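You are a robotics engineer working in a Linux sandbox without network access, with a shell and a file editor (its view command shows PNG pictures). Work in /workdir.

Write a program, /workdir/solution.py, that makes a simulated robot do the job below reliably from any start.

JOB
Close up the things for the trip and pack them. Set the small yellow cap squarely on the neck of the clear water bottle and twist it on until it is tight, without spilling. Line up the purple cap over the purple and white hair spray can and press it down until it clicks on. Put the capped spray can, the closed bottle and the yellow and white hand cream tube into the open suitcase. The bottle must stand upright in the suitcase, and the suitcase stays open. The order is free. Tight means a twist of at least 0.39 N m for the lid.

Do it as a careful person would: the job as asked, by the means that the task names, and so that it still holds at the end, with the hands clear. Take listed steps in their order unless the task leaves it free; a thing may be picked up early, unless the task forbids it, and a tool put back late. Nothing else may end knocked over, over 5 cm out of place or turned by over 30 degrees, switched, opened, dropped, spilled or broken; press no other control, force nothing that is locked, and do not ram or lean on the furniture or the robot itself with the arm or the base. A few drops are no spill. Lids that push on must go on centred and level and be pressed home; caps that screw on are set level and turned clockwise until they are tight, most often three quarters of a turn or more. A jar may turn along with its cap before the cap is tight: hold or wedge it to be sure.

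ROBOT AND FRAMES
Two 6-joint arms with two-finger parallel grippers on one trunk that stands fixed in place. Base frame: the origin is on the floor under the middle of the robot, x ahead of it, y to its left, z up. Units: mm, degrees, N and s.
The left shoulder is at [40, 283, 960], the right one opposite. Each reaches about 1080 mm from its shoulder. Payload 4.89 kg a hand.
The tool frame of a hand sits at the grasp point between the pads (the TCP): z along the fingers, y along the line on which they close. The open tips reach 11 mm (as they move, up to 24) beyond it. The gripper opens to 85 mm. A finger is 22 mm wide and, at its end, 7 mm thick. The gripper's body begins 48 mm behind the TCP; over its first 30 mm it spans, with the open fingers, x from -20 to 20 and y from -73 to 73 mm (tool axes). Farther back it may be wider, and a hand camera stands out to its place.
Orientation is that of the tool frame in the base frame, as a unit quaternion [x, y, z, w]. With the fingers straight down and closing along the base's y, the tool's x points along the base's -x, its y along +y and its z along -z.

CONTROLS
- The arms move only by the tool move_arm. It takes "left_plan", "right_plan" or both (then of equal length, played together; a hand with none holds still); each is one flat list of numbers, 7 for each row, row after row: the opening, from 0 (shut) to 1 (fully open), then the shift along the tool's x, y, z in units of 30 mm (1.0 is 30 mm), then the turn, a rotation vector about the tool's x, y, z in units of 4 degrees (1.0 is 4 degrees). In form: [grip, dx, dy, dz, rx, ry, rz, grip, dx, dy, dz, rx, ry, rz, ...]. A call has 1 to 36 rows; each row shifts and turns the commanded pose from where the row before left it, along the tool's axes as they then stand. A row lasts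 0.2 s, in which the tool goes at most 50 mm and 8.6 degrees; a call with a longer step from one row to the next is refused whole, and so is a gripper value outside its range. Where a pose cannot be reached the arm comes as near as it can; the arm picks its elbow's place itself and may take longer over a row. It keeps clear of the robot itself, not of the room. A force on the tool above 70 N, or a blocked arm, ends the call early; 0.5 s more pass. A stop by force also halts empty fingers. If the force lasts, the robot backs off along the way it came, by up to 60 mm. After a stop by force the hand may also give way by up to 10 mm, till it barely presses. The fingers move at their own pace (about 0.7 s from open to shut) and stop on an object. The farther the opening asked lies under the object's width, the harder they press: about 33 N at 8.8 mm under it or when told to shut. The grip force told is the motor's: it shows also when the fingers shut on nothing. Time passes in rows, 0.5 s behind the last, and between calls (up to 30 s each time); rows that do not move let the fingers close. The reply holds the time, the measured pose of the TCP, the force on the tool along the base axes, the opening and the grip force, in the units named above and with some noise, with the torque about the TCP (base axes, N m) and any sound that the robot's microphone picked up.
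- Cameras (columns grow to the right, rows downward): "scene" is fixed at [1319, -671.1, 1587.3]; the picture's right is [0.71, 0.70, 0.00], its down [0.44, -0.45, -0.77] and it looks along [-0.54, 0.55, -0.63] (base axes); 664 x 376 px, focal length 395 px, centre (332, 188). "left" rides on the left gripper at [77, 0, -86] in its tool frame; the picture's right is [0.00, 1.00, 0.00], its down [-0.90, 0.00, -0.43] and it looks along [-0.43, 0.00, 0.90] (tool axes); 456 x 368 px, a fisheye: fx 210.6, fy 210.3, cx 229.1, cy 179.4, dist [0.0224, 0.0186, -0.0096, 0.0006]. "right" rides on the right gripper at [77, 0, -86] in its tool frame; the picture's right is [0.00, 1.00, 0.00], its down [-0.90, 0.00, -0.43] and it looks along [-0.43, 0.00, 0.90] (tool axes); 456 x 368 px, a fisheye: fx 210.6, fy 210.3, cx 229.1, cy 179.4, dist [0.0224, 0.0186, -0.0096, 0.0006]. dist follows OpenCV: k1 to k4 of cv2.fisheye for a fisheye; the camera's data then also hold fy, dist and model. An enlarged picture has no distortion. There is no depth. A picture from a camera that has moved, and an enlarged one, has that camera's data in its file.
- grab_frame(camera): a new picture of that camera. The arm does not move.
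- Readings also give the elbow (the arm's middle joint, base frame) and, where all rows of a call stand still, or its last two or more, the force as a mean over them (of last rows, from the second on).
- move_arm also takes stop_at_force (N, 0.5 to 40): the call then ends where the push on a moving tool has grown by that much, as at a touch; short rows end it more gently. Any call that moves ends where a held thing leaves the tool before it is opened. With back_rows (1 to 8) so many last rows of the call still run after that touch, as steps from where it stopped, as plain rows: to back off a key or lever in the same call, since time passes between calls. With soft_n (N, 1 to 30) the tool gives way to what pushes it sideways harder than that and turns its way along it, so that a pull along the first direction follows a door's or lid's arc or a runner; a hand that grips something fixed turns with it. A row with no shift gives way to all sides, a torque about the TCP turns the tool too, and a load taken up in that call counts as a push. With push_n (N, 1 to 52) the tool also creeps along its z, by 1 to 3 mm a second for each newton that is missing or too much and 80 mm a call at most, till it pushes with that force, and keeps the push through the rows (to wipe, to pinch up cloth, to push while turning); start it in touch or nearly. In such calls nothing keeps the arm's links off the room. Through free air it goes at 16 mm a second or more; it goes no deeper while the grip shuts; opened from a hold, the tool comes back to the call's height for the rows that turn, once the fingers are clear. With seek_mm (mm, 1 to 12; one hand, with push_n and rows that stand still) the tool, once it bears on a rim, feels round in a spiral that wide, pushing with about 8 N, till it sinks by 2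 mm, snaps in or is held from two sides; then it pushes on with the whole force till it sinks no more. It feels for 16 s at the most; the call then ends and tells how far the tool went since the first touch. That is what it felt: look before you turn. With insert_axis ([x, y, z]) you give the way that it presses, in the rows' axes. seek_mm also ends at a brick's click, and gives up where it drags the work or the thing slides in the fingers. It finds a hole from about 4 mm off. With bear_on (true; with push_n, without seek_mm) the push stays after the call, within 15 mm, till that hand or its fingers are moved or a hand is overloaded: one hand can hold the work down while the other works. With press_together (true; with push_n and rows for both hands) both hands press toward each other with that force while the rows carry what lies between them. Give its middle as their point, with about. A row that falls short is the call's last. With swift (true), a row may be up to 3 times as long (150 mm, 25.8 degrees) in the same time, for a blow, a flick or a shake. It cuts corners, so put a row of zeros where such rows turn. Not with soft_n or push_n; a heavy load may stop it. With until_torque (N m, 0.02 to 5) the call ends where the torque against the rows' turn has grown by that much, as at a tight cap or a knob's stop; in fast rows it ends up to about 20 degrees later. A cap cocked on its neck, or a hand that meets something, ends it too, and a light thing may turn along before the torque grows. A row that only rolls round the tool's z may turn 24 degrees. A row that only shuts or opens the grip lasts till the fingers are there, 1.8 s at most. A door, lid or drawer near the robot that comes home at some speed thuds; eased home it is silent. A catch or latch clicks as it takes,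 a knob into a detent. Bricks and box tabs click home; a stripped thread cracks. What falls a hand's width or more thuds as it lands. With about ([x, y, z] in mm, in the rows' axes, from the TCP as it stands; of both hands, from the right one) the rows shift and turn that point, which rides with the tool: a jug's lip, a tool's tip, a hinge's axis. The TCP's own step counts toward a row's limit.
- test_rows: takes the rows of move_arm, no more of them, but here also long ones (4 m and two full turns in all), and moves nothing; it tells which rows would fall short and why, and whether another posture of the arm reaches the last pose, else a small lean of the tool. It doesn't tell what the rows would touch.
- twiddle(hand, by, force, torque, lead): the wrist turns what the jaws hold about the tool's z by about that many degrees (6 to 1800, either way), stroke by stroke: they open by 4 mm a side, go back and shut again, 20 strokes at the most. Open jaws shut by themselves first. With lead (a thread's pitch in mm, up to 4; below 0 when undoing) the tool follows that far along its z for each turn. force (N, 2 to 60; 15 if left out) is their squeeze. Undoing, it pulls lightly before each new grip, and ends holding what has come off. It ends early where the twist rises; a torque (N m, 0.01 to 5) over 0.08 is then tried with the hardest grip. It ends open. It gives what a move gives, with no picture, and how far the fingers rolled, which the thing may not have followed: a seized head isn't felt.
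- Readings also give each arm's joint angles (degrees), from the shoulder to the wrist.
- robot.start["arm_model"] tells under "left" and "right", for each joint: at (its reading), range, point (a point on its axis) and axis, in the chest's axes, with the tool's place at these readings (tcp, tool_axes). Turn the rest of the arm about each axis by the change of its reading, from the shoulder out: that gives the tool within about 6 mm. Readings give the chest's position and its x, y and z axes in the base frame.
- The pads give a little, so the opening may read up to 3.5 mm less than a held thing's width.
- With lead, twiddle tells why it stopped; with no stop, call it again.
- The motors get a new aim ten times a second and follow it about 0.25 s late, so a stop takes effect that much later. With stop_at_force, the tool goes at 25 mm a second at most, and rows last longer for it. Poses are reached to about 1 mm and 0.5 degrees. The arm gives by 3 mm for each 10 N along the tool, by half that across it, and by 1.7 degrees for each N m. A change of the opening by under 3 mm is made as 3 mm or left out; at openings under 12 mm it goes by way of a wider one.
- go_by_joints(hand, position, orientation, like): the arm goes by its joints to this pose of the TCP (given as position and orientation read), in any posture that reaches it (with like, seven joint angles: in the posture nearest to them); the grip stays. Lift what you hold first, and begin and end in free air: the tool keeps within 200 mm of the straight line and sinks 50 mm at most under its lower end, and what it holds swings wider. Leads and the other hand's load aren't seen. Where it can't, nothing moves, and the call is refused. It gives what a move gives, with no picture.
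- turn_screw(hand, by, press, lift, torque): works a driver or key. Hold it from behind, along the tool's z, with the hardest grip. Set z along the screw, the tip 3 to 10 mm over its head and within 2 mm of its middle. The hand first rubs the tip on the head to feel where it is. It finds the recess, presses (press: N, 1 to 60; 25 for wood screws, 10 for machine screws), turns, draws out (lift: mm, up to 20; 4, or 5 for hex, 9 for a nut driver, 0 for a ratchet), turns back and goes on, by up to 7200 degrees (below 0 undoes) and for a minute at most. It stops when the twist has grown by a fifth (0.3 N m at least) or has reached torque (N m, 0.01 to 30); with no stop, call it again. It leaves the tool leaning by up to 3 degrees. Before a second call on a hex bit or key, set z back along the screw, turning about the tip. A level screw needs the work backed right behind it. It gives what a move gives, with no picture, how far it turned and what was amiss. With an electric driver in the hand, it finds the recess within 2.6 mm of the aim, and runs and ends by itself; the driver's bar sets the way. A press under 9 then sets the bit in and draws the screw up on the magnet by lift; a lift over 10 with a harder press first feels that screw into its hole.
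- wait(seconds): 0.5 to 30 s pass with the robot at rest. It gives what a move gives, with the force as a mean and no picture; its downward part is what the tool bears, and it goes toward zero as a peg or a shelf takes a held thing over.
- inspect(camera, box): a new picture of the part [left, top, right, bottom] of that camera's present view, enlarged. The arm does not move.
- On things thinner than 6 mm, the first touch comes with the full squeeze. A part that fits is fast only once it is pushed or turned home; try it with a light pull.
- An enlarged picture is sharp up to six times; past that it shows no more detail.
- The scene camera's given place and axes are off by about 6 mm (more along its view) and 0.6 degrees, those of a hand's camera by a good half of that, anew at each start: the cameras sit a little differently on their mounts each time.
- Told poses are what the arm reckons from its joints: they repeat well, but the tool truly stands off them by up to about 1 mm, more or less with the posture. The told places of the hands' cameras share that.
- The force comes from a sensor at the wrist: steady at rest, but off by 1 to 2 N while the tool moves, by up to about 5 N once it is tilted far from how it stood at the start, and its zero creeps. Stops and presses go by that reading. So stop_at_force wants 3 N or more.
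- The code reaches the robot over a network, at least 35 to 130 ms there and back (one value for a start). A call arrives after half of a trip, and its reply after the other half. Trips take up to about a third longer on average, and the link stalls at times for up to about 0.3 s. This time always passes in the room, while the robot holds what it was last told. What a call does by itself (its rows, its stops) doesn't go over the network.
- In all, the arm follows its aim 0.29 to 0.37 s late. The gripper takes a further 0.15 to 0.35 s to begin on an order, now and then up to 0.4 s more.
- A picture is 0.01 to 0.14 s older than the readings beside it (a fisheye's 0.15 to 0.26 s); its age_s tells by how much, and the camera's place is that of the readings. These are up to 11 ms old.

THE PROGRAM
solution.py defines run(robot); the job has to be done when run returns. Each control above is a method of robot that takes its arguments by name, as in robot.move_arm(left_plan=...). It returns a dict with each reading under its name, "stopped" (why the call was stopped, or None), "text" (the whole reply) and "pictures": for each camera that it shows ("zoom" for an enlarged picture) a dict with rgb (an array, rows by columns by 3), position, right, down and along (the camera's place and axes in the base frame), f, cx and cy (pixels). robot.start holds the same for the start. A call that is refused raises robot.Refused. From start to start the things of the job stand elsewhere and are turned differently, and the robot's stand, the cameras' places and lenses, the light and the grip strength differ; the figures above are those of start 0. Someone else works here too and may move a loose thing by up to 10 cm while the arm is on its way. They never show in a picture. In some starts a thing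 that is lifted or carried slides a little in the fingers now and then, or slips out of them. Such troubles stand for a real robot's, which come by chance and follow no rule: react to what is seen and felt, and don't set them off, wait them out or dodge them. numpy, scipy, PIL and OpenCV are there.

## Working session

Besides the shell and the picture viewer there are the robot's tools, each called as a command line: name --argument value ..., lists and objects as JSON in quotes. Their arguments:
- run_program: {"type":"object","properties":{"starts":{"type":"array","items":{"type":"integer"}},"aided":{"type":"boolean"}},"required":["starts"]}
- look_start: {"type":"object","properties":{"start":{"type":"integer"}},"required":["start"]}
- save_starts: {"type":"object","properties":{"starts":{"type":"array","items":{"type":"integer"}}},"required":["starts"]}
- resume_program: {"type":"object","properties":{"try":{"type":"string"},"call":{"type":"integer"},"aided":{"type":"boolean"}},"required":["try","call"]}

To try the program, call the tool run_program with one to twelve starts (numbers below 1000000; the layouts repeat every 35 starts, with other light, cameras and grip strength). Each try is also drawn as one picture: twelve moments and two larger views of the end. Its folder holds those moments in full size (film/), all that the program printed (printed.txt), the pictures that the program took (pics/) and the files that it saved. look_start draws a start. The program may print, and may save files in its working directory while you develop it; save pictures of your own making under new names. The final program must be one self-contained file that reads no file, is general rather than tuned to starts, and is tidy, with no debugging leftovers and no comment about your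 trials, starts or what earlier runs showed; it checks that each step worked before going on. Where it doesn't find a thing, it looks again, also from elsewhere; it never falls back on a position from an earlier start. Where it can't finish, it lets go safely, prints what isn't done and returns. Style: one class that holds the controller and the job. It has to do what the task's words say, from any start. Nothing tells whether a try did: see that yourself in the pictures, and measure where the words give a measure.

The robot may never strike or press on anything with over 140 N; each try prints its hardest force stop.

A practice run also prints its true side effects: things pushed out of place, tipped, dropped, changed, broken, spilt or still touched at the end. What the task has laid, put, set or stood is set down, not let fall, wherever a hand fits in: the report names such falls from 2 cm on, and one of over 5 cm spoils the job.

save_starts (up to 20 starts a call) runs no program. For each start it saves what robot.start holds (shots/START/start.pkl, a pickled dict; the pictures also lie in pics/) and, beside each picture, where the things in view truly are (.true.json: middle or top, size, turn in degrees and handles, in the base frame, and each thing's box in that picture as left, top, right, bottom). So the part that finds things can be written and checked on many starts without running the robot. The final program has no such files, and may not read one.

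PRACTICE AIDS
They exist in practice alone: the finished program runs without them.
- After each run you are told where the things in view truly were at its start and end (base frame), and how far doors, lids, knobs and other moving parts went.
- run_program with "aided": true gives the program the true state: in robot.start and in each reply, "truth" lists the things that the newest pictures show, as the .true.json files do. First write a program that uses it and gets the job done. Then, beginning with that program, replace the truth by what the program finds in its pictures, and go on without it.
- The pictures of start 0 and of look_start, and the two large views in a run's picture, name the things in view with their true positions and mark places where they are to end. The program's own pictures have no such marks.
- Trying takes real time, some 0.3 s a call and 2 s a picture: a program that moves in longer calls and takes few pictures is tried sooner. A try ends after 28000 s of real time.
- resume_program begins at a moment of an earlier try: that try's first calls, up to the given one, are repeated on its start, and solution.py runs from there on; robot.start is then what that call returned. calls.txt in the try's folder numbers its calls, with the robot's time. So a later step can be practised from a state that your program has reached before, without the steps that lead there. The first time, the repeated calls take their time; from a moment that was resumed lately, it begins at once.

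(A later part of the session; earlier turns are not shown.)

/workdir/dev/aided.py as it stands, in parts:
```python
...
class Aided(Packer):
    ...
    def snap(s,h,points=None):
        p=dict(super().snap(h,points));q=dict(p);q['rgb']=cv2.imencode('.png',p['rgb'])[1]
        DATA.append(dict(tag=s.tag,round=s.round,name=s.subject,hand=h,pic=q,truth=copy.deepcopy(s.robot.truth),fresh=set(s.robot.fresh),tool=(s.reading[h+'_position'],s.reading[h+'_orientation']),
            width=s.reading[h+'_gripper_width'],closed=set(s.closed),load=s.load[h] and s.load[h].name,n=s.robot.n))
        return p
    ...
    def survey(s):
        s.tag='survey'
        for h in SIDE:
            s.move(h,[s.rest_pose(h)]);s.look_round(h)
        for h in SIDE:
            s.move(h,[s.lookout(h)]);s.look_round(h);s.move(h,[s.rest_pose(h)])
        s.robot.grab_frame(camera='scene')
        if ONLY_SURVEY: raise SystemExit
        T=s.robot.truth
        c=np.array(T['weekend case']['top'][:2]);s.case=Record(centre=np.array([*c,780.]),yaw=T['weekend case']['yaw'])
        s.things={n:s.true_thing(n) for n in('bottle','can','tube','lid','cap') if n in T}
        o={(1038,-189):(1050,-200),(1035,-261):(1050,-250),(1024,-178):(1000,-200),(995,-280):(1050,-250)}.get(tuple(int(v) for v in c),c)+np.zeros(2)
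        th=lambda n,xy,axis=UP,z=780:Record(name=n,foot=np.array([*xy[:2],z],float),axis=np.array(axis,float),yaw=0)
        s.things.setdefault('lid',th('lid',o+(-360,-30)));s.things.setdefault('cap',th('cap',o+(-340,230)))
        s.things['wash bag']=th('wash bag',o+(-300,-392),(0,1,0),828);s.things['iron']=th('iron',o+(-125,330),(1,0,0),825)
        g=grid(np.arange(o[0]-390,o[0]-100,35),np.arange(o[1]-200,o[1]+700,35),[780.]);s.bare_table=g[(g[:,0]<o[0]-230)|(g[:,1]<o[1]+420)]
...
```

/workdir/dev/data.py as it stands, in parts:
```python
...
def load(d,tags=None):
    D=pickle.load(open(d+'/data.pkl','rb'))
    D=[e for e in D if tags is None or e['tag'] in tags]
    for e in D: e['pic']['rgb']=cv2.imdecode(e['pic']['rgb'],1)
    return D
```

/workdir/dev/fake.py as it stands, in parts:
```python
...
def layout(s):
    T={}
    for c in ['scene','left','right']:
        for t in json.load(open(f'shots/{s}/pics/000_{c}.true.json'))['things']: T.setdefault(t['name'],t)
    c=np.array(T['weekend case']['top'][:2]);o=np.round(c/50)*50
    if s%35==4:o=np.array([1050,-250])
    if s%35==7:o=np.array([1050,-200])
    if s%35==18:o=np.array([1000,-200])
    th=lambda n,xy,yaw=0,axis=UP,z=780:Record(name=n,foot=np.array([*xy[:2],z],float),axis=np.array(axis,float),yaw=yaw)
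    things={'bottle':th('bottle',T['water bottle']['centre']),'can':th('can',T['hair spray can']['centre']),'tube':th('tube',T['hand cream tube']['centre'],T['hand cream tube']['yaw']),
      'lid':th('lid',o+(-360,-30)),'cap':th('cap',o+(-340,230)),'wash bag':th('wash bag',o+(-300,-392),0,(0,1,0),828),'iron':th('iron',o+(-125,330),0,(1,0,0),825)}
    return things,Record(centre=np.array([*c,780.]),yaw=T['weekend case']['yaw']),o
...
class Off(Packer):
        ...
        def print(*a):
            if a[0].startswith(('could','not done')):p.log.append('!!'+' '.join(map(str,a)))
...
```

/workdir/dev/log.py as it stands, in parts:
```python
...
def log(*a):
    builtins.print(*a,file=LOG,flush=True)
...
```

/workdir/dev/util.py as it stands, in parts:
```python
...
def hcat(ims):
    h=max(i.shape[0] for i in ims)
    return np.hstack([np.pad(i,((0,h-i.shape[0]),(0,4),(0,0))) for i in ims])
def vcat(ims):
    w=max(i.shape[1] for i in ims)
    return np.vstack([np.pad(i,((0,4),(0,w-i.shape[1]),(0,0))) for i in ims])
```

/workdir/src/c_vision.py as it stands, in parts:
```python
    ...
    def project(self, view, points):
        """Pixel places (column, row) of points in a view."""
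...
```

View /workdir/view/m.png

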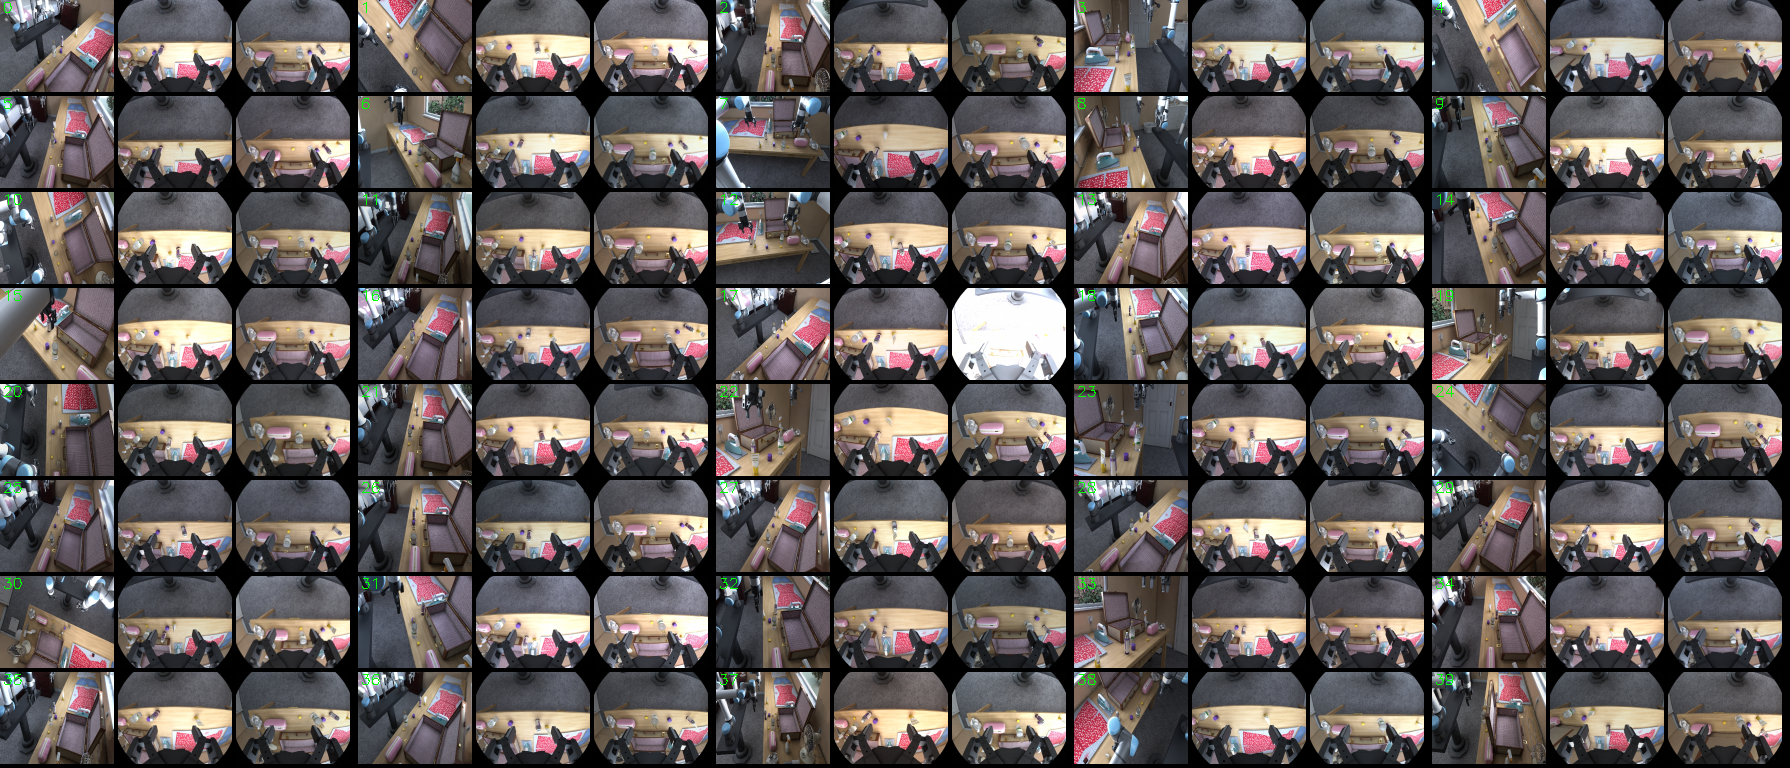

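save_starts --starts '[52,87,122,157,40,41,42,43,44,45,46,47,48,49,50,51,53,54,55,56]'

```text
shots/52: start.pkl, pics/000_scene.true.json, pics/000_right.true.json, pics/000_left.true.json
shots/87: start.pkl, pics/000_scene.true.json, pics/000_right.true.json, pics/000_left.true.json
shots/122: start.pkl, pics/000_scene.true.json, pics/000_right.true.json, pics/000_left.true.json
shots/157: start.pkl, pics/000_scene.true.json, pics/000_right.true.json, pics/000_left.true.json
shots/40: start.pkl, pics/000_scene.true.json, pics/000_right.true.json, pics/000_left.true.json
shots/41: start.pkl, pics/000_scene.true.json, pics/000_right.true.json, pics/000_left.true.json
shots/42: start.pkl, pics/000_scene.true.json, pics/000_right.true.json, pics/000_left.true.json
shots/43: start.pkl, pics/000_scene.true.json, pics/000_right.true.json, pics/000_left.true.json
shots/44: start.pkl, pics/000_scene.true.json, pics/000_right.true.json, pics/000_left.true.json
shots/45: start.pkl, pics/000_scene.true.json, pics/000_right.true.json, pics/000_left.true.json
shots/46: start.pkl, pics/000_scene.true.json, pics/000_right.true.json, pics/000_left.true.json
shots/47: start.pkl, pics/000_scene.true.json, pics/000_right.true.json, pics/000_left.true.json
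shots/48: start.pkl, pics/000_scene.true.json, pics/000_right.true.json, pics/000_left.true.json
shots/49: start.pkl, pics/000_scene.true.json, pics/000_right.true.json, pics/000_left.true.json
shots/50: start.pkl, pics/000_scene.true.json, pics/000_right.true.json, pics/000_left.true.json
shots/51: start.pkl, pics/000_scene.true.json, pics/000_right.true.json, pics/000_left.true.json
shots/53: start.pkl, pics/000_scene.true.json, pics/000_right.true.json, pics/000_left.true.json
shots/54: start.pkl, pics/000_scene.true.json, pics/000_right.true.json, pics/000_left.true.json
shots/55: start.pkl, pics/000_scene.true.json, pics/000_right.true.json, pics/000_left.true.json
shots/56: start.pkl, pics/000_scene.true.json, pics/000_right.true.json, pics/000_left.true.json
```

save_starts --starts '[57,58,59,60,61,62,63,64,65,66,67,68,69,70,71,72,73,74,75,76]'

```text
shots/57: start.pkl, pics/000_scene.true.json, pics/000_right.true.json, pics/000_left.true.json
shots/58: start.pkl, pics/000_scene.true.json, pics/000_right.true.json, pics/000_left.true.json
shots/59: start.pkl, pics/000_scene.true.json, pics/000_right.true.json, pics/000_left.true.json
shots/60: start.pkl, pics/000_scene.true.json, pics/000_right.true.json, pics/000_left.true.json
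shots/61: start.pkl, pics/000_scene.true.json, pics/000_right.true.json, pics/000_left.true.json
shots/62: start.pkl, pics/000_scene.true.json, pics/000_right.true.json, pics/000_left.true.json
shots/63: start.pkl, pics/000_scene.true.json, pics/000_right.true.json, pics/000_left.true.json
shots/64: start.pkl, pics/000_scene.true.json, pics/000_right.true.json, pics/000_left.true.json
shots/65: start.pkl, pics/000_scene.true.json, pics/000_right.true.json, pics/000_left.true.json
shots/66: start.pkl, pics/000_scene.true.json, pics/000_right.true.json, pics/000_left.true.json
shots/67: start.pkl, pics/000_scene.true.json, pics/000_right.true.json, pics/000_left.true.json
shots/68: start.pkl, pics/000_scene.true.json, pics/000_right.true.json, pics/000_left.true.json
shots/69: start.pkl, pics/000_scene.true.json, pics/000_right.true.json, pics/000_left.true.json
shots/70: start.pkl, pics/000_scene.true.json, pics/000_right.true.json, pics/000_left.true.json
shots/71: start.pkl, pics/000_scene.true.json, pics/000_right.true.json, pics/000_left.true.json
shots/72: start.pkl, pics/000_scene.true.json, pics/000_right.true.json, pics/000_left.true.json
shots/73: start.pkl, pics/000_scene.true.json, pics/000_right.true.json, pics/000_left.true.json
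shots/74: start.pkl, pics/000_scene.true.json, pics/000_right.true.json, pics/000_left.true.json
shots/75: start.pkl, pics/000_scene.true.json, pics/000_right.true.json, pics/000_left.true.json
shots/76: start.pkl, pics/000_scene.true.json, pics/000_right.true.json, pics/000_left.true.json
```

```bash
cd /workdir && cat > dev/expo.py <<'E'
import pickle,os,numpy as np,sys
o=[]
for s in sorted(map(int,os.listdir('shots'))):
    if s<int(sys.argv[1]):continue
    S=pickle.load(open(f'shots/{s}/start.pkl','rb'))['pictures']
    m=[(S[c]['rgb'].mean(-1)[20:200,100:356] if c!='scene' else S[c]['rgb']).mean() for c in('scene','left','right')]
    if max(m)>150 or min(m)<72 or s in(52,87,122,157): print(s,s%35,np.round(m))
    o.append(m)
print(len(o),np.min(o,0),np.max(o,0))
E
python3 dev/expo.py 40
```

```text
50 15 [105. 156. 128.]
52 17 [110. 117. 126.]
68 33 [101. 119. 151.]
87 17 [ 95. 104. 103.]
122 17 [101. 136. 123.]
157 17 [ 91. 121. 115.]
40 [84.91588962 77.246875   82.81809896] [122.28880816 156.25946181 150.65453559]
```

```bash
cd /workdir
cat > dev/col.py <<'E'
import sys;sys.path.insert(0,'dev');from data import *;from util import *
rng=np.random.default_rng(0)
def cyl(pic,c,z0,z1,r,n=150,sp=60):
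    a=np.arctan2(*(pic['position'][:2]-c[:2])[::-1])+np.radians(rng.uniform(-sp,sp,n))
    return np.c_[c[0]+r*np.cos(a),c[1]+r*np.sin(a),780+rng.uniform(z0,z1,n)]
def disc(c,z,r,n=60):
    a=rng.uniform(0,7,n);q=r*np.sqrt(rng.uniform(0,1,n));return np.c_[c[0]+q*np.cos(a),c[1]+q*np.sin(a),np.full(n,780+z)]
def box(o,lo,hi,n=150): return o+rng.uniform(lo,hi,(n,3))
S={}
for d in sorted(glob.glob('runs/015_start*')):
    if d[-2:] in('17','18'):continue
    D=load(d,('survey',));T=D[-1]['truth'];T0=load(d,('sight',))[0]['truth']
    o=np.array([*T0['weekend case']['top'][:2],780.]);line=[]
    for k,e in enumerate(D):
        p=e['pic'];C=lambda n:np.array(T0[n]['centre'],float)
        parts={'wood':box(o,(-420,-100,0),(-220,700,0)),'lid':disc(o+(-360,-30,0),13,11),'cap':disc(o+(-340,230,0),43,18),'tubeY':cyl(p,C('tube'),4,18,17),'tubeW':cyl(p,C('tube'),80,125,6,sp=180),
          'can':cyl(p,C('can'),10,110,23),'label':cyl(p,C('bottle'),65,110,31),'clear':cyl(p,C('bottle'),5,50,31),'lining':box(o,(40,-200,6),(150,200,6)),'rim':box(o,(-164,-240,125),(-160,240,125)),
          'beige':box(o,(-165,-140,30),(-165,140,50)),'bag':box(o,(-325,-360,60),(-320,-200,65)),'iron':box(o,(-80,320,40),(-20,340,45)),'carpet':box(o,(-650,-200,0),(-520,300,0)),'garment':box(o,(-50,520,5),(100,800,5))}
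        for n,P in parts.items():
            uv=project(p,P).round().astype(int);ok=(uv>=0).all(1)&(uv[:,0]<456)&(uv[:,1]<(205 if 'model' in p else 456))
            if ok.sum()<10:continue
            c=p['rgb'][uv[ok,1],uv[ok,0]].astype(float)+6
            f=np.c_[np.log(c[:,0]/c[:,1]),np.log(c[:,2]/c[:,1]),c.max(1)-6]
            S.setdefault(n,[]).append(f)
            if n=='wood' and k in(0,2,3,4,6,8,9,10): line.append('%s%.2f,%.2f,%3d'%(e['hand'][0] if k in(0,3,6,9) else '',*np.median(f,0)))
    print(d[-2:],' '.join(line))
ims=[]
for n,f in S.items():
    f=np.vstack(f);H=np.histogram2d(f[:,1],f[:,0],bins=(150,100),range=((-1.8,1.2),(-.8,1.2)))[0]
    im=np.uint8(255*np.log1p(H)/np.log1p(H.max()));im=cv2.resize(cv2.applyColorMap(im,cv2.COLORMAP_INFERNO),None,fx=2.4,fy=2.4,interpolation=0)
    for v in np.arange(-1.6,1.2,.4):cv2.line(im,(0,int((v+1.8)*120)),(240,int((v+1.8)*120)),(90,90,90) if abs(v)>.01 else (0,200,0))
    for u in np.arange(-.8,1.2,.4):cv2.line(im,(int((u+.8)*120),0),(int((u+.8)*120),360),(90,90,90) if abs(u)>.01 else (0,200,0))
    cv2.putText(im,n+' %d/%d/%d'%tuple(np.percentile(f[:,2],[10,50,90])),(2,14),0,.5,(255,255,255));ims.append(im)
cv2.imwrite('view/m.png',vcat([hcat(ims[:8]),hcat(ims[8:])]))
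E
python3 dev/col.py
```

```text
14 l0.15,-0.20,212 0.16,-0.21,163 r0.04,-0.14,252 0.08,-0.17,169 l0.15,-0.19,227 0.16,-0.20,185 r0.06,-0.15,235 0.09,-0.18,146
15 l0.11,-0.21,231 0.14,-0.23,191 r0.04,-0.17,254 0.16,-0.22,197 l0.13,-0.22,238 0.14,-0.22,191 r0.09,-0.17,252 0.16,-0.22,177
16 l0.12,-0.18,213 0.13,-0.17,172 r0.13,-0.18,198 0.15,-0.20,141 l0.13,-0.17,181 0.14,-0.18,167 r0.13,-0.19,222 0.15,-0.21,144
19 l0.10,-0.22,243 0.15,-0.24,189 r0.02,-0.13,239 0.10,-0.22,174 l0.10,-0.20,240 0.14,-0.23,200 r0.05,-0.17,237 0.11,-0.23,173
20 l0.11,-0.22,222 0.13,-0.24,174 r0.09,-0.19,236 0.12,-0.23,151 l0.11,-0.21,209 0.12,-0.22,179 r0.09,-0.20,219 0.13,-0.24,140
21 l0.14,-0.20,216 0.15,-0.22,180 r0.10,-0.19,243 0.14,-0.21,148 l0.14,-0.19,216 0.15,-0.20,194 r0.11,-0.19,225 0.14,-0.22,164
22 l0.14,-0.21,209 0.16,-0.24,200 r0.06,-0.17,247 0.12,-0.21,175 l0.15,-0.23,221 0.17,-0.24,195 r0.04,-0.16,251 0.12,-0.22,169
23 l0.13,-0.17,205 0.15,-0.20,176 r0.09,-0.15,197 0.11,-0.17,133 l0.14,-0.19,205 0.14,-0.19,193 r0.09,-0.16,205 0.11,-0.18,129
24 l0.11,-0.18,212 0.13,-0.20,182 r0.07,-0.17,236 0.13,-0.21,179 l0.11,-0.18,199 0.13,-0.19,176 r0.05,-0.18,254 0.14,-0.21,163
25 l0.13,-0.17,237 0.14,-0.21,165 r0.09,-0.14,242 0.11,-0.16,162 l0.13,-0.18,210 0.13,-0.19,194 r0.10,-0.16,202 0.12,-0.18,148
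```

View /workdir/view/m.png

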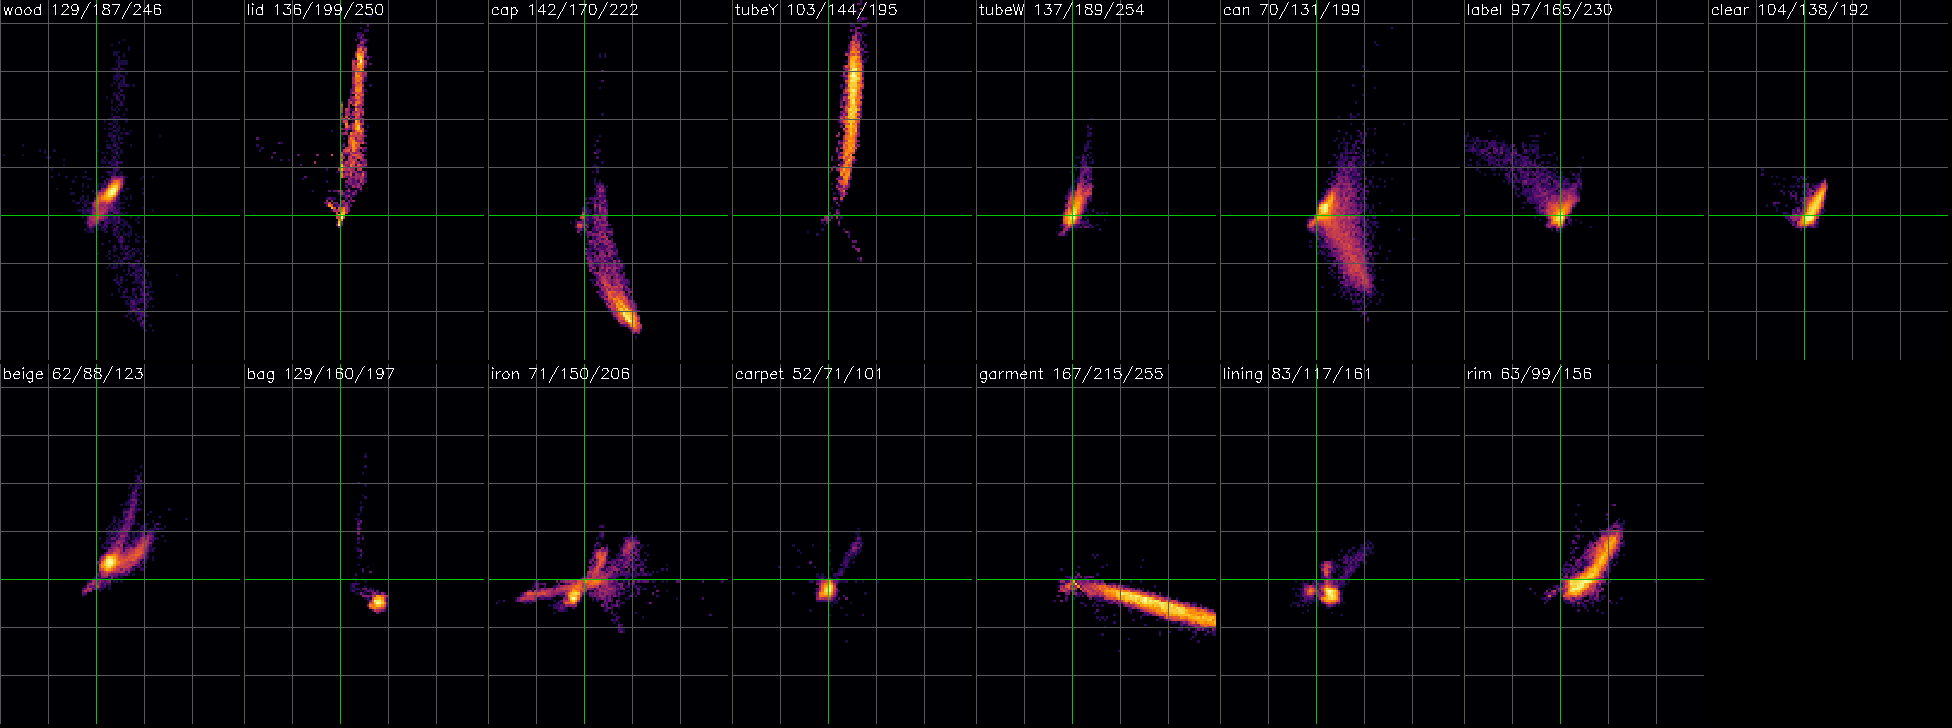

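```bash
cd /workdir && python3 - <<'E'
import sys;sys.path.insert(0,'dev');from data import *;from util import *
def plane(p,o,a,b,ra,rb,sc=1.0,g=50):
    A,B=np.meshgrid(np.arange(*ra,1/sc),np.arange(rb[1],rb[0],-1/sc))
    uv=project(p,o+A[...,None]*a+B[...,None]*b).astype(np.float32)
    im=cv2.remap(p['rgb'][...,::-1].copy(),uv[...,0],uv[...,1],cv2.INTER_CUBIC);ov=im.copy()
    for x in range(-1000,1000,g):
        X=int((x-ra[0])*sc);Y=int((rb[1]-x)*sc);cv2.line(ov,(X,0),(X,999),(0,255,0));cv2.line(ov,(0,Y),(999,Y),(0,255,0))
        cv2.putText(im,str(x),(X,10),0,.33,(0,255,255));cv2.putText(im,str(x),(0,Y),0,.33,(0,255,255))
    return cv2.addWeighted(im,.8,ov,.2,0)
D=load('runs/016_start39',('survey',));y=np.radians(179);ex=np.array([np.cos(y),np.sin(y),0]);ey=np.array([-np.sin(y),np.cos(y),0]);ez=np.array([0,0,1.]);o=np.array([995,-280,780.])
l=np.radians(12);lz=np.cos(l)*ez+np.sin(l)*ex;lx=np.cos(l)*ex-np.sin(l)*ez;H=o+168*ex+125*ez
r1=[plane(D[9]['pic'],H+62*lx,ey,lz,(-290,290),(-40,380),.9),plane(D[3]['pic'],H+62*lx,ey,lz,(-290,290),(-40,380),.9),plane(D[7]['pic'],o-250*ey,ex,ez,(-200,330),(-20,500),.75)]
D=load('runs/015_start22',('survey',));o=np.array([1000,-250,780.]);ex,ey=np.eye(3)[:2];lz=np.cos(l)*ez+np.sin(l)*ex;H=o+168*ex+125*ez
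r2=[plane(D[9]['pic'],o+125*ez,ey,ex,(-290,290),(-200,200),.9),plane(D[9]['pic'],H,ey,lz,(-290,290),(-40,380),.9),plane(D[4]['pic'],o-165*ex,ey,ez,(-290,290),(-20,150),.9)]
S=pickle.load(open('shots/8/start.pkl','rb'))['pictures']['scene'];o8=np.array([1100,-250,780.])
r3=[plane(S,o8+330*ey,ex,ez,(-200,200),(-20,200),1.2),plane(D[8]['pic'],o+330*ey+30*ez,ex,ey,(-200,200),(-110,110),1.2),plane(D[3]['pic'],o+(-300,-280,50),ey,ex,(-260,160),(-100,340),.7)]
cv2.imwrite('view/m.png',vcat([hcat(r1),hcat(r2),hcat(r3)]))
import json
seen={}
for s in range(35):
    for c in('scene','left','right'):
        T=json.load(open(f'shots/{s}/pics/000_{c}.true.json'))['things'];k=[t for t in T if t['name']=='weekend case' and 'top' in t]
        if k and k[0]['yaw']==0:
            for t in T:
                if t['name'] not in seen and 'centre' in t: seen[t['name']]=1;print(t['name'],np.subtract(t['centre'],[*k[0]['top'][:2],780]),t.get('size'),t.get('yaw'))
E
```

```text
water bottle [-383.  109.  106.] [64.0, 64.0, 213.0] 151.0
hair spray can [-404.  326.   77.] [48.0, 48.0, 154.0] -143.0
hand cream tube [-345.  698.   70.] [62.0, 40.0, 140.0] -97.0
hair spray button [-404.  326.  151.] None None
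lid [-360.  -30.    6.] [32.0, 32.0, 13.0] 0.0
right hasp [-206. -160.   93.] None None
wash bag [-300. -280.   42.] None None
left hasp [-206.  160.   93.] None None
```

View /workdir/view/m.png

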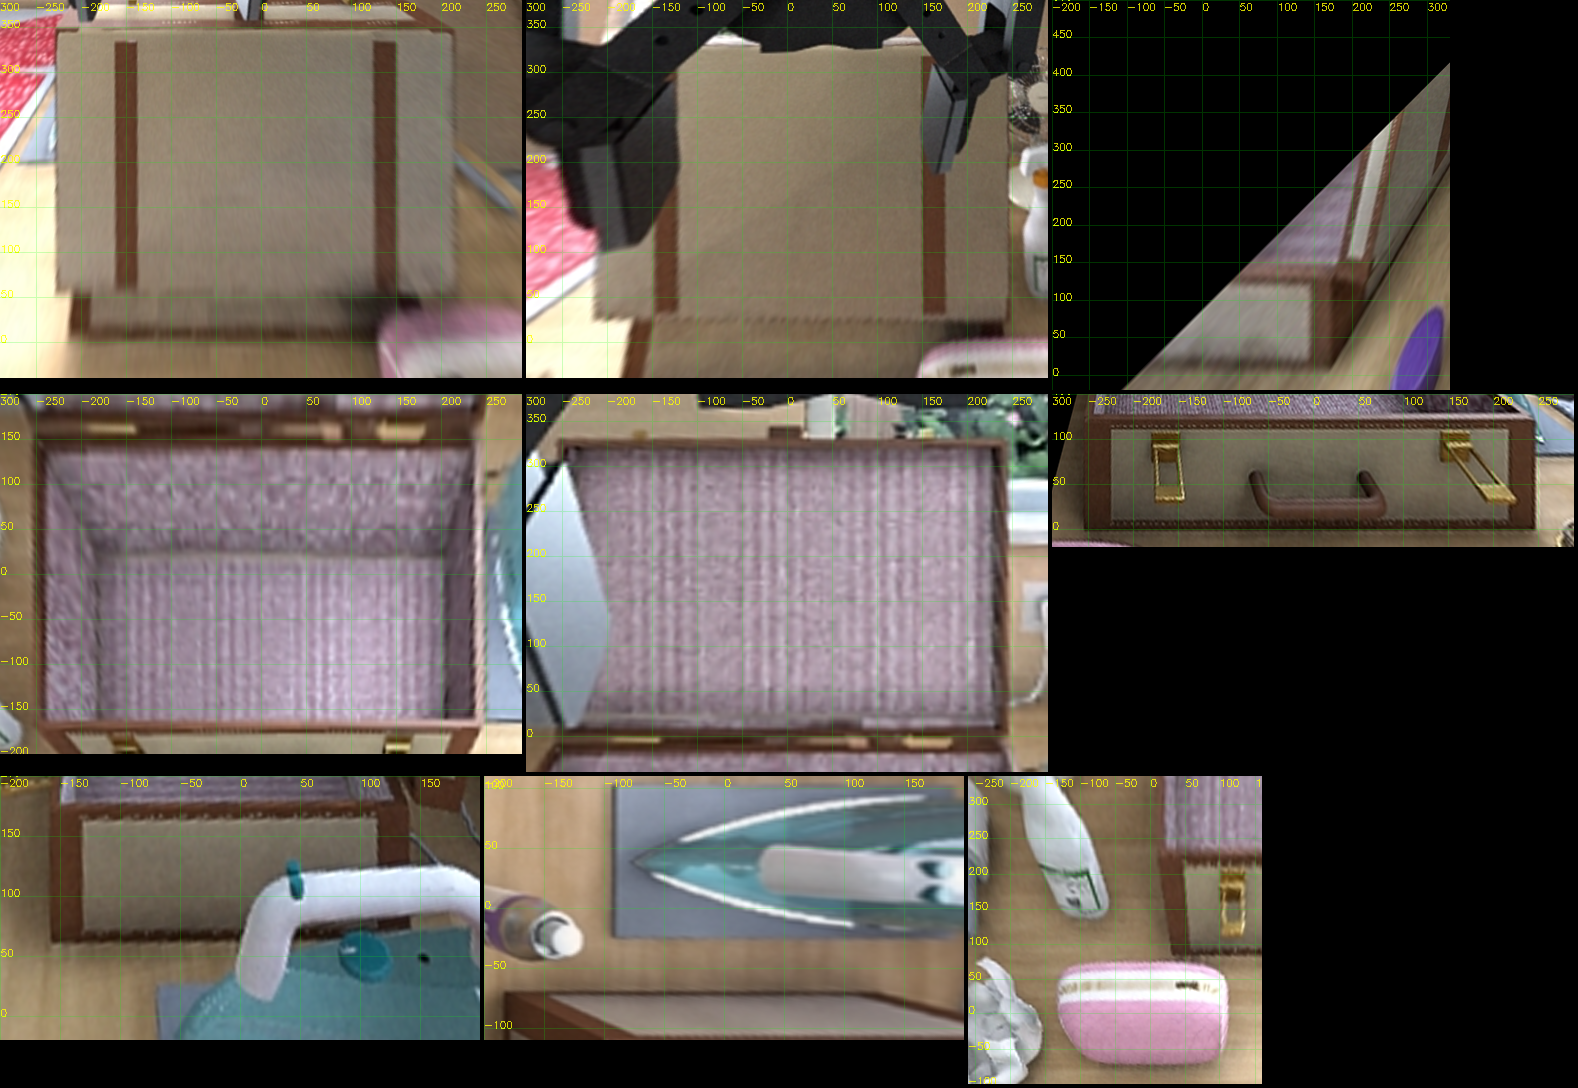

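```bash
cd /workdir && python3 - <<'E'
import sys;sys.path.insert(0,'dev');from data import *;from util import *
seen={}
for d in sorted(glob.glob('runs/015_start*')):
    D=pickle.load(open(d+'/data.pkl','rb'));T=D[-1]['truth'];o=np.array([*T['weekend case']['top'][:2],780])
    if T['weekend case']['yaw']:continue
    for n,t in T.items():
        if n not in('bottle','can','tube','lid','cap') and 'centre' in t and seen.get(n,0)<2:
            seen[n]=seen.get(n,0)+1;print(d[-2:],n,t['centre']-o,{k:v for k,v in t.items() if k not in('name','centre')})
def plane(p,o,a,b,ra,rb,sc=1.0,g=50):
    A,B=np.meshgrid(np.arange(*ra,1/sc),np.arange(rb[1],rb[0],-1/sc))
    uv=project(p,o+A[...,None]*a+B[...,None]*b).astype(np.float32)
    im=cv2.remap(p['rgb'][...,::-1].copy(),uv[...,0],uv[...,1],cv2.INTER_CUBIC);ov=im.copy()
    for x in range(-1000,1000,g):
        X=int((x-ra[0])*sc);Y=int((rb[1]-x)*sc);cv2.line(ov,(X,0),(X,999),(0,255,0));cv2.line(ov,(0,Y),(999,Y),(0,255,0))
        cv2.putText(im,str(x),(X,10),0,.33,(0,255,255));cv2.putText(im,str(x),(0,Y),0,.33,(0,255,255))
    return cv2.addWeighted(im,.8,ov,.2,0)
D=load('runs/016_start39',('survey',));y=np.radians(179);ex=np.array([np.cos(y),np.sin(y),0]);ey=np.array([-np.sin(y),np.cos(y),0]);ez=np.array([0,0,1.]);o=np.array([995,-280,780.])
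l=np.radians(12);lz=np.cos(l)*ez+np.sin(l)*ex;lx=np.cos(l)*ex-np.sin(l)*ez;H=o+168*ex+125*ez
r1=[plane(D[9]['pic'],H+35*lx,ey,lz,(-290,290),(-40,380),.8),plane(D[3]['pic'],H+35*lx,ey,lz,(-290,290),(-40,380),.8),plane(D[6]['pic'],o-250*ey,ex,ez,(-200,330),(-20,500),.75)]
ex,ey=np.eye(3)[:2];r2=[]
for s,o8 in((8,(1100,-250,780)),(3,(1100,-250,780))):
    S=pickle.load(open(f'shots/{s}/start.pkl','rb'))['pictures']['scene'];r2.append(plane(S,o8+370*ey,ex,ez,(-150,250),(-20,200),1.1))
D=load('runs/015_start22',('survey',));o=np.array([1000,-250,780.])
r2.append(plane(D[6]['pic'],o+370*ey+15*ez,ex,ey,(-150,250),(-110,110),1.1))
cv2.imwrite('view/m.png',vcat([hcat(r1),hcat(r2)]))
E
```

```text
14 hair spray button [-55.   1. 157.] {'handles': [[995.0, -199.0, 944.0]], 'moves': 'slides', 'axis': [0.0, 0.0, -1.0], 'now': -0.0, 'shut_open': [0.0, 3.0]}
14 left hasp [-206.  160.   93.] {'handles': [[833.0, -40.0, 870.0]], 'moves': 'turns', 'axis': [0.0, -1.0, 0.0], 'pivot': [879.0, -40.0, 879.0], 'now': 100.0, 'shut_open': [0.0, 100.0]}
14 iron heat dial [ 95. 365.  85.] {'handles': [[1145.0, 165.0, 866.0]], 'moves': 'turns', 'axis': [0.0, 0.0, -1.0], 'pivot': [1145.0, 165.0, 860.0], 'now': 0.0, 'shut_open': [0.0, 270.0]}
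14 iron [ 80. 365.  82.] {'size': [280.0, 115.0, 151.0], 'yaw': 0.0, 'tilt': 0, 'foot_top_z': [786.0, 937.0], 'handles': [[1140.0, 165.0, 915.0]]}
14 silicone iron rest [ 80. 365.   3.] {'size': [300.0, 135.0, 6.0], 'yaw': 0.0, 'tilt': 0, 'foot_top_z': [780.0, 786.0]}
14 right hasp [-206. -160.   93.] {'handles': [[833.0, -360.0, 870.0]], 'moves': 'turns', 'axis': [0.0, -1.0, 0.0], 'pivot': [879.0, -360.0, 879.0], 'now': 100.0, 'shut_open': [0.0, 100.0]}
14 case lid [239.   0. 282.] {'handles': [[1320.0, -200.0, 1233.0]], 'moves': 'turns', 'axis': [0.0, 1.0, 0.0], 'pivot': [1218.0, -200.0, 904.0], 'now': 102.0, 'shut_open': [0.0, 102.0]}
14 right table drawer [-220. -100. -116.] {'handles': [[616.0, -300.0, 688.0]], 'moves': 'slides', 'axis': [-1.0, 0.0, 0.0], 'now': -0.0, 'shut_open': [0.0, 340.0]}
14 wash bag [-300. -280.   42.] {'corners': [[789.0, -375.0, 830.0], [711.0, -376.0, 830.0], [711.0, -585.0, 830.0], [789.0, -584.0, 830.0]], 'top_z': 883.0}
14 water mister [ -80. -400.  112.] {'size': [99.0, 52.0, 225.0], 'yaw': 100.0, 'tilt': 0, 'foot_top_z': [780.0, 1005.0]}
14 iron cord [316.  67.   8.] {'corners': [[1486.0, 170.0, 860.0], [1265.0, 165.0, 849.0], [1274.0, -412.0, 783.0], [1445.0, -372.0, 783.0]], 'top_z': 900.0}
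14 water mister trigger [ -75. -430.  180.] {'handles': [[977.0, -637.0, 955.0]], 'moves': 'turns', 'axis': [0.98, 0.17, 0.0], 'pivot': [975.0, -626.0, 983.0], 'now': -0.0, 'shut_open': [0.0, 20.0]}
14 desk fan vanes [ 163. -480.  265.] {'moves': 'turns', 'axis': [1.0, 0.0, 0.0], 'pivot': [1240.0, -680.0, 1045.0], 'now': 0.0, 'shut_open': [0.0, 180.0]}
14 desk fan speed dial [ 135. -480.   47.] {'handles': [[1185.0, -680.0, 826.0]], 'moves': 'turns', 'axis': [0.0, 0.0, -1.0], 'pivot': [1185.0, -680.0, 816.0], 'now': 0.0, 'shut_open': [0.0, 120.0]}
14 desk fan [ 205. -480.  199.] {'size': [268.0, 220.0, 399.0], 'yaw': -90.0, 'tilt': 0, 'foot_top_z': [780.0, 1179.0], 'handles': [[1250.0, -680.0, 917.0]]}
15 hair spray button [-179.  381.  151.] {'handles': [[821.0, 131.0, 938.0]], 'moves': 'slides', 'axis': [0.0, 0.0, -1.0], 'now': -0.0, 'shut_open': [0.0, 3.0]}
15 wash bag [-300. -280.   42.] {'corners': [[739.0, -425.0, 830.0], [661.0, -426.0, 830.0], [661.0, -635.0, 830.0], [739.0, -634.0, 830.0]], 'top_z': 883.0}
15 right hasp [-206. -160.   93.] {'handles': [[783.0, -410.0, 870.0]], 'moves': 'turns', 'axis': [0.0, -1.0, 0.0], 'pivot': [829.0, -410.0, 879.0], 'now': 100.0, 'shut_open': [0.0, 100.0]}
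15 left hasp [-206.  160.   93.] {'handles': [[783.0, -90.0, 870.0]], 'moves': 'turns', 'axis': [0.0, -1.0, 0.0], 'pivot': [829.0, -90.0, 879.0], 'now': 100.0, 'shut_open': [0.0, 100.0]}
15 iron heat dial [ 95. 365.  85.] {'handles': [[1095.0, 115.0, 866.0]], 'moves': 'turns', 'axis': [0.0, 0.0, -1.0], 'pivot': [1095.0, 115.0, 860.0], 'now': 0.0, 'shut_open': [0.0, 270.0]}
15 silicone iron rest [ 80. 365.   3.] {'size': [300.0, 135.0, 6.0], 'yaw': 0.0, 'tilt': 0, 'foot_top_z': [780.0, 786.0]}
15 iron [ 80. 365.  82.] {'size': [280.0, 115.0, 151.0], 'yaw': 0.0, 'tilt': 0, 'foot_top_z': [786.0, 937.0], 'handles': [[1090.0, 115.0, 915.0]]}
15 case lid [239.   0. 282.] {'handles': [[1270.0, -250.0, 1233.0]], 'moves': 'turns', 'axis': [0.0, 1.0, 0.0], 'pivot': [1168.0, -250.0, 904.0], 'now': 102.0, 'shut_open': [0.0, 102.0]}
15 iron cord [316.  67.   8.] {'corners': [[1436.0, 120.0, 860.0], [1215.0, 115.0, 849.0], [1224.0, -462.0, 783.0], [1395.0, -422.0, 783.0]], 'top_z': 900.0}
15 right table drawer [-220. -100. -116.] {'handles': [[566.0, -350.0, 688.0]], 'moves': 'slides', 'axis': [-1.0, 0.0, 0.0], 'now': -0.0, 'shut_open': [0.0, 340.0]}
15 water mister [ -80. -400.  112.] {'size': [99.0, 52.0, 225.0], 'yaw': 100.0, 'tilt': 0, 'foot_top_z': [780.0, 1005.0]}
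15 water mister trigger [ -75. -430.  180.] {'handles': [[927.0, -687.0, 955.0]], 'moves': 'turns', 'axis': [0.98, 0.17, 0.0], 'pivot': [925.0, -676.0, 983.0], 'now': -0.0, 'shut_open': [0.0, 20.0]}
15 desk fan vanes [ 163. -480.  265.] {'moves': 'turns', 'axis': [1.0, 0.0, 0.0], 'pivot': [1190.0, -730.0, 1045.0], 'now': 0.0, 'shut_open': [0.0, 180.0]}
15 desk fan [ 205. -480.  199.] {'size': [268.0, 220.0, 399.0], 'yaw': -90.0, 'tilt': 0, 'foot_top_z': [780.0, 1179.0], 'handles': [[1200.0, -730.0, 917.0]]}
15 desk fan speed dial [ 135. -480.   47.] {'handles': [[1135.0, -730.0, 826.0]], 'moves': 'turns', 'axis': [0.0, 0.0, -1.0], 'pivot': [1135.0, -730.0, 816.0], 'now': 0.0, 'shut_open': [0.0, 120.0]}
19 middle table drawer [-220.  780. -116.] {'handles': [[616.0, 480.0, 688.0]], 'moves': 'slides', 'axis': [-1.0, 0.0, 0.0], 'now': 0.0, 'shut_open': [0.0, 340.0]}
20 crumpled wrapping paper [-319. -520.   34.] {'corners': [[706.0, -737.0, 837.0], [594.0, -827.0, 813.0], [682.0, -902.0, 815.0], [766.0, -807.0, 815.0]], 'top_z': 885.0, 'own_corners': [[651.0, -821.0, 857.0], [704.0, -839.0, 857.0], [727.0, -787.0, 885.0], [655.0, -797.0, 852.0]], 'lies_open': 0.35}
21 middle table drawer [-220.  780. -116.] {'handles': [[566.0, 530.0, 688.0]], 'moves': 'slides', 'axis': [-1.0, 0.0, 0.0], 'now': 0.0, 'shut_open': [0.0, 340.0]}
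25 lint roller [ -51. -560.   26.] {'size': [214.0, 28.0, 28.0], 'yaw': 0.0, 'tilt': 1, 'foot_top_z': [792.0, 820.0], 'handles': [[995.0, -760.0, 806.0]]}
25 crumpled wrapping paper [-319. -520.   34.] {'corners': [[806.0, -637.0, 837.0], [694.0, -727.0, 813.0], [782.0, -802.0, 815.0], [866.0, -707.0, 815.0]], 'top_z': 885.0, 'own_corners': [[751.0, -721.0, 857.0], [804.0, -739.0, 857.0], [827.0, -687.0, 885.0], [755.0, -697.0, 852.0]], 'lies_open': 0.35}
```

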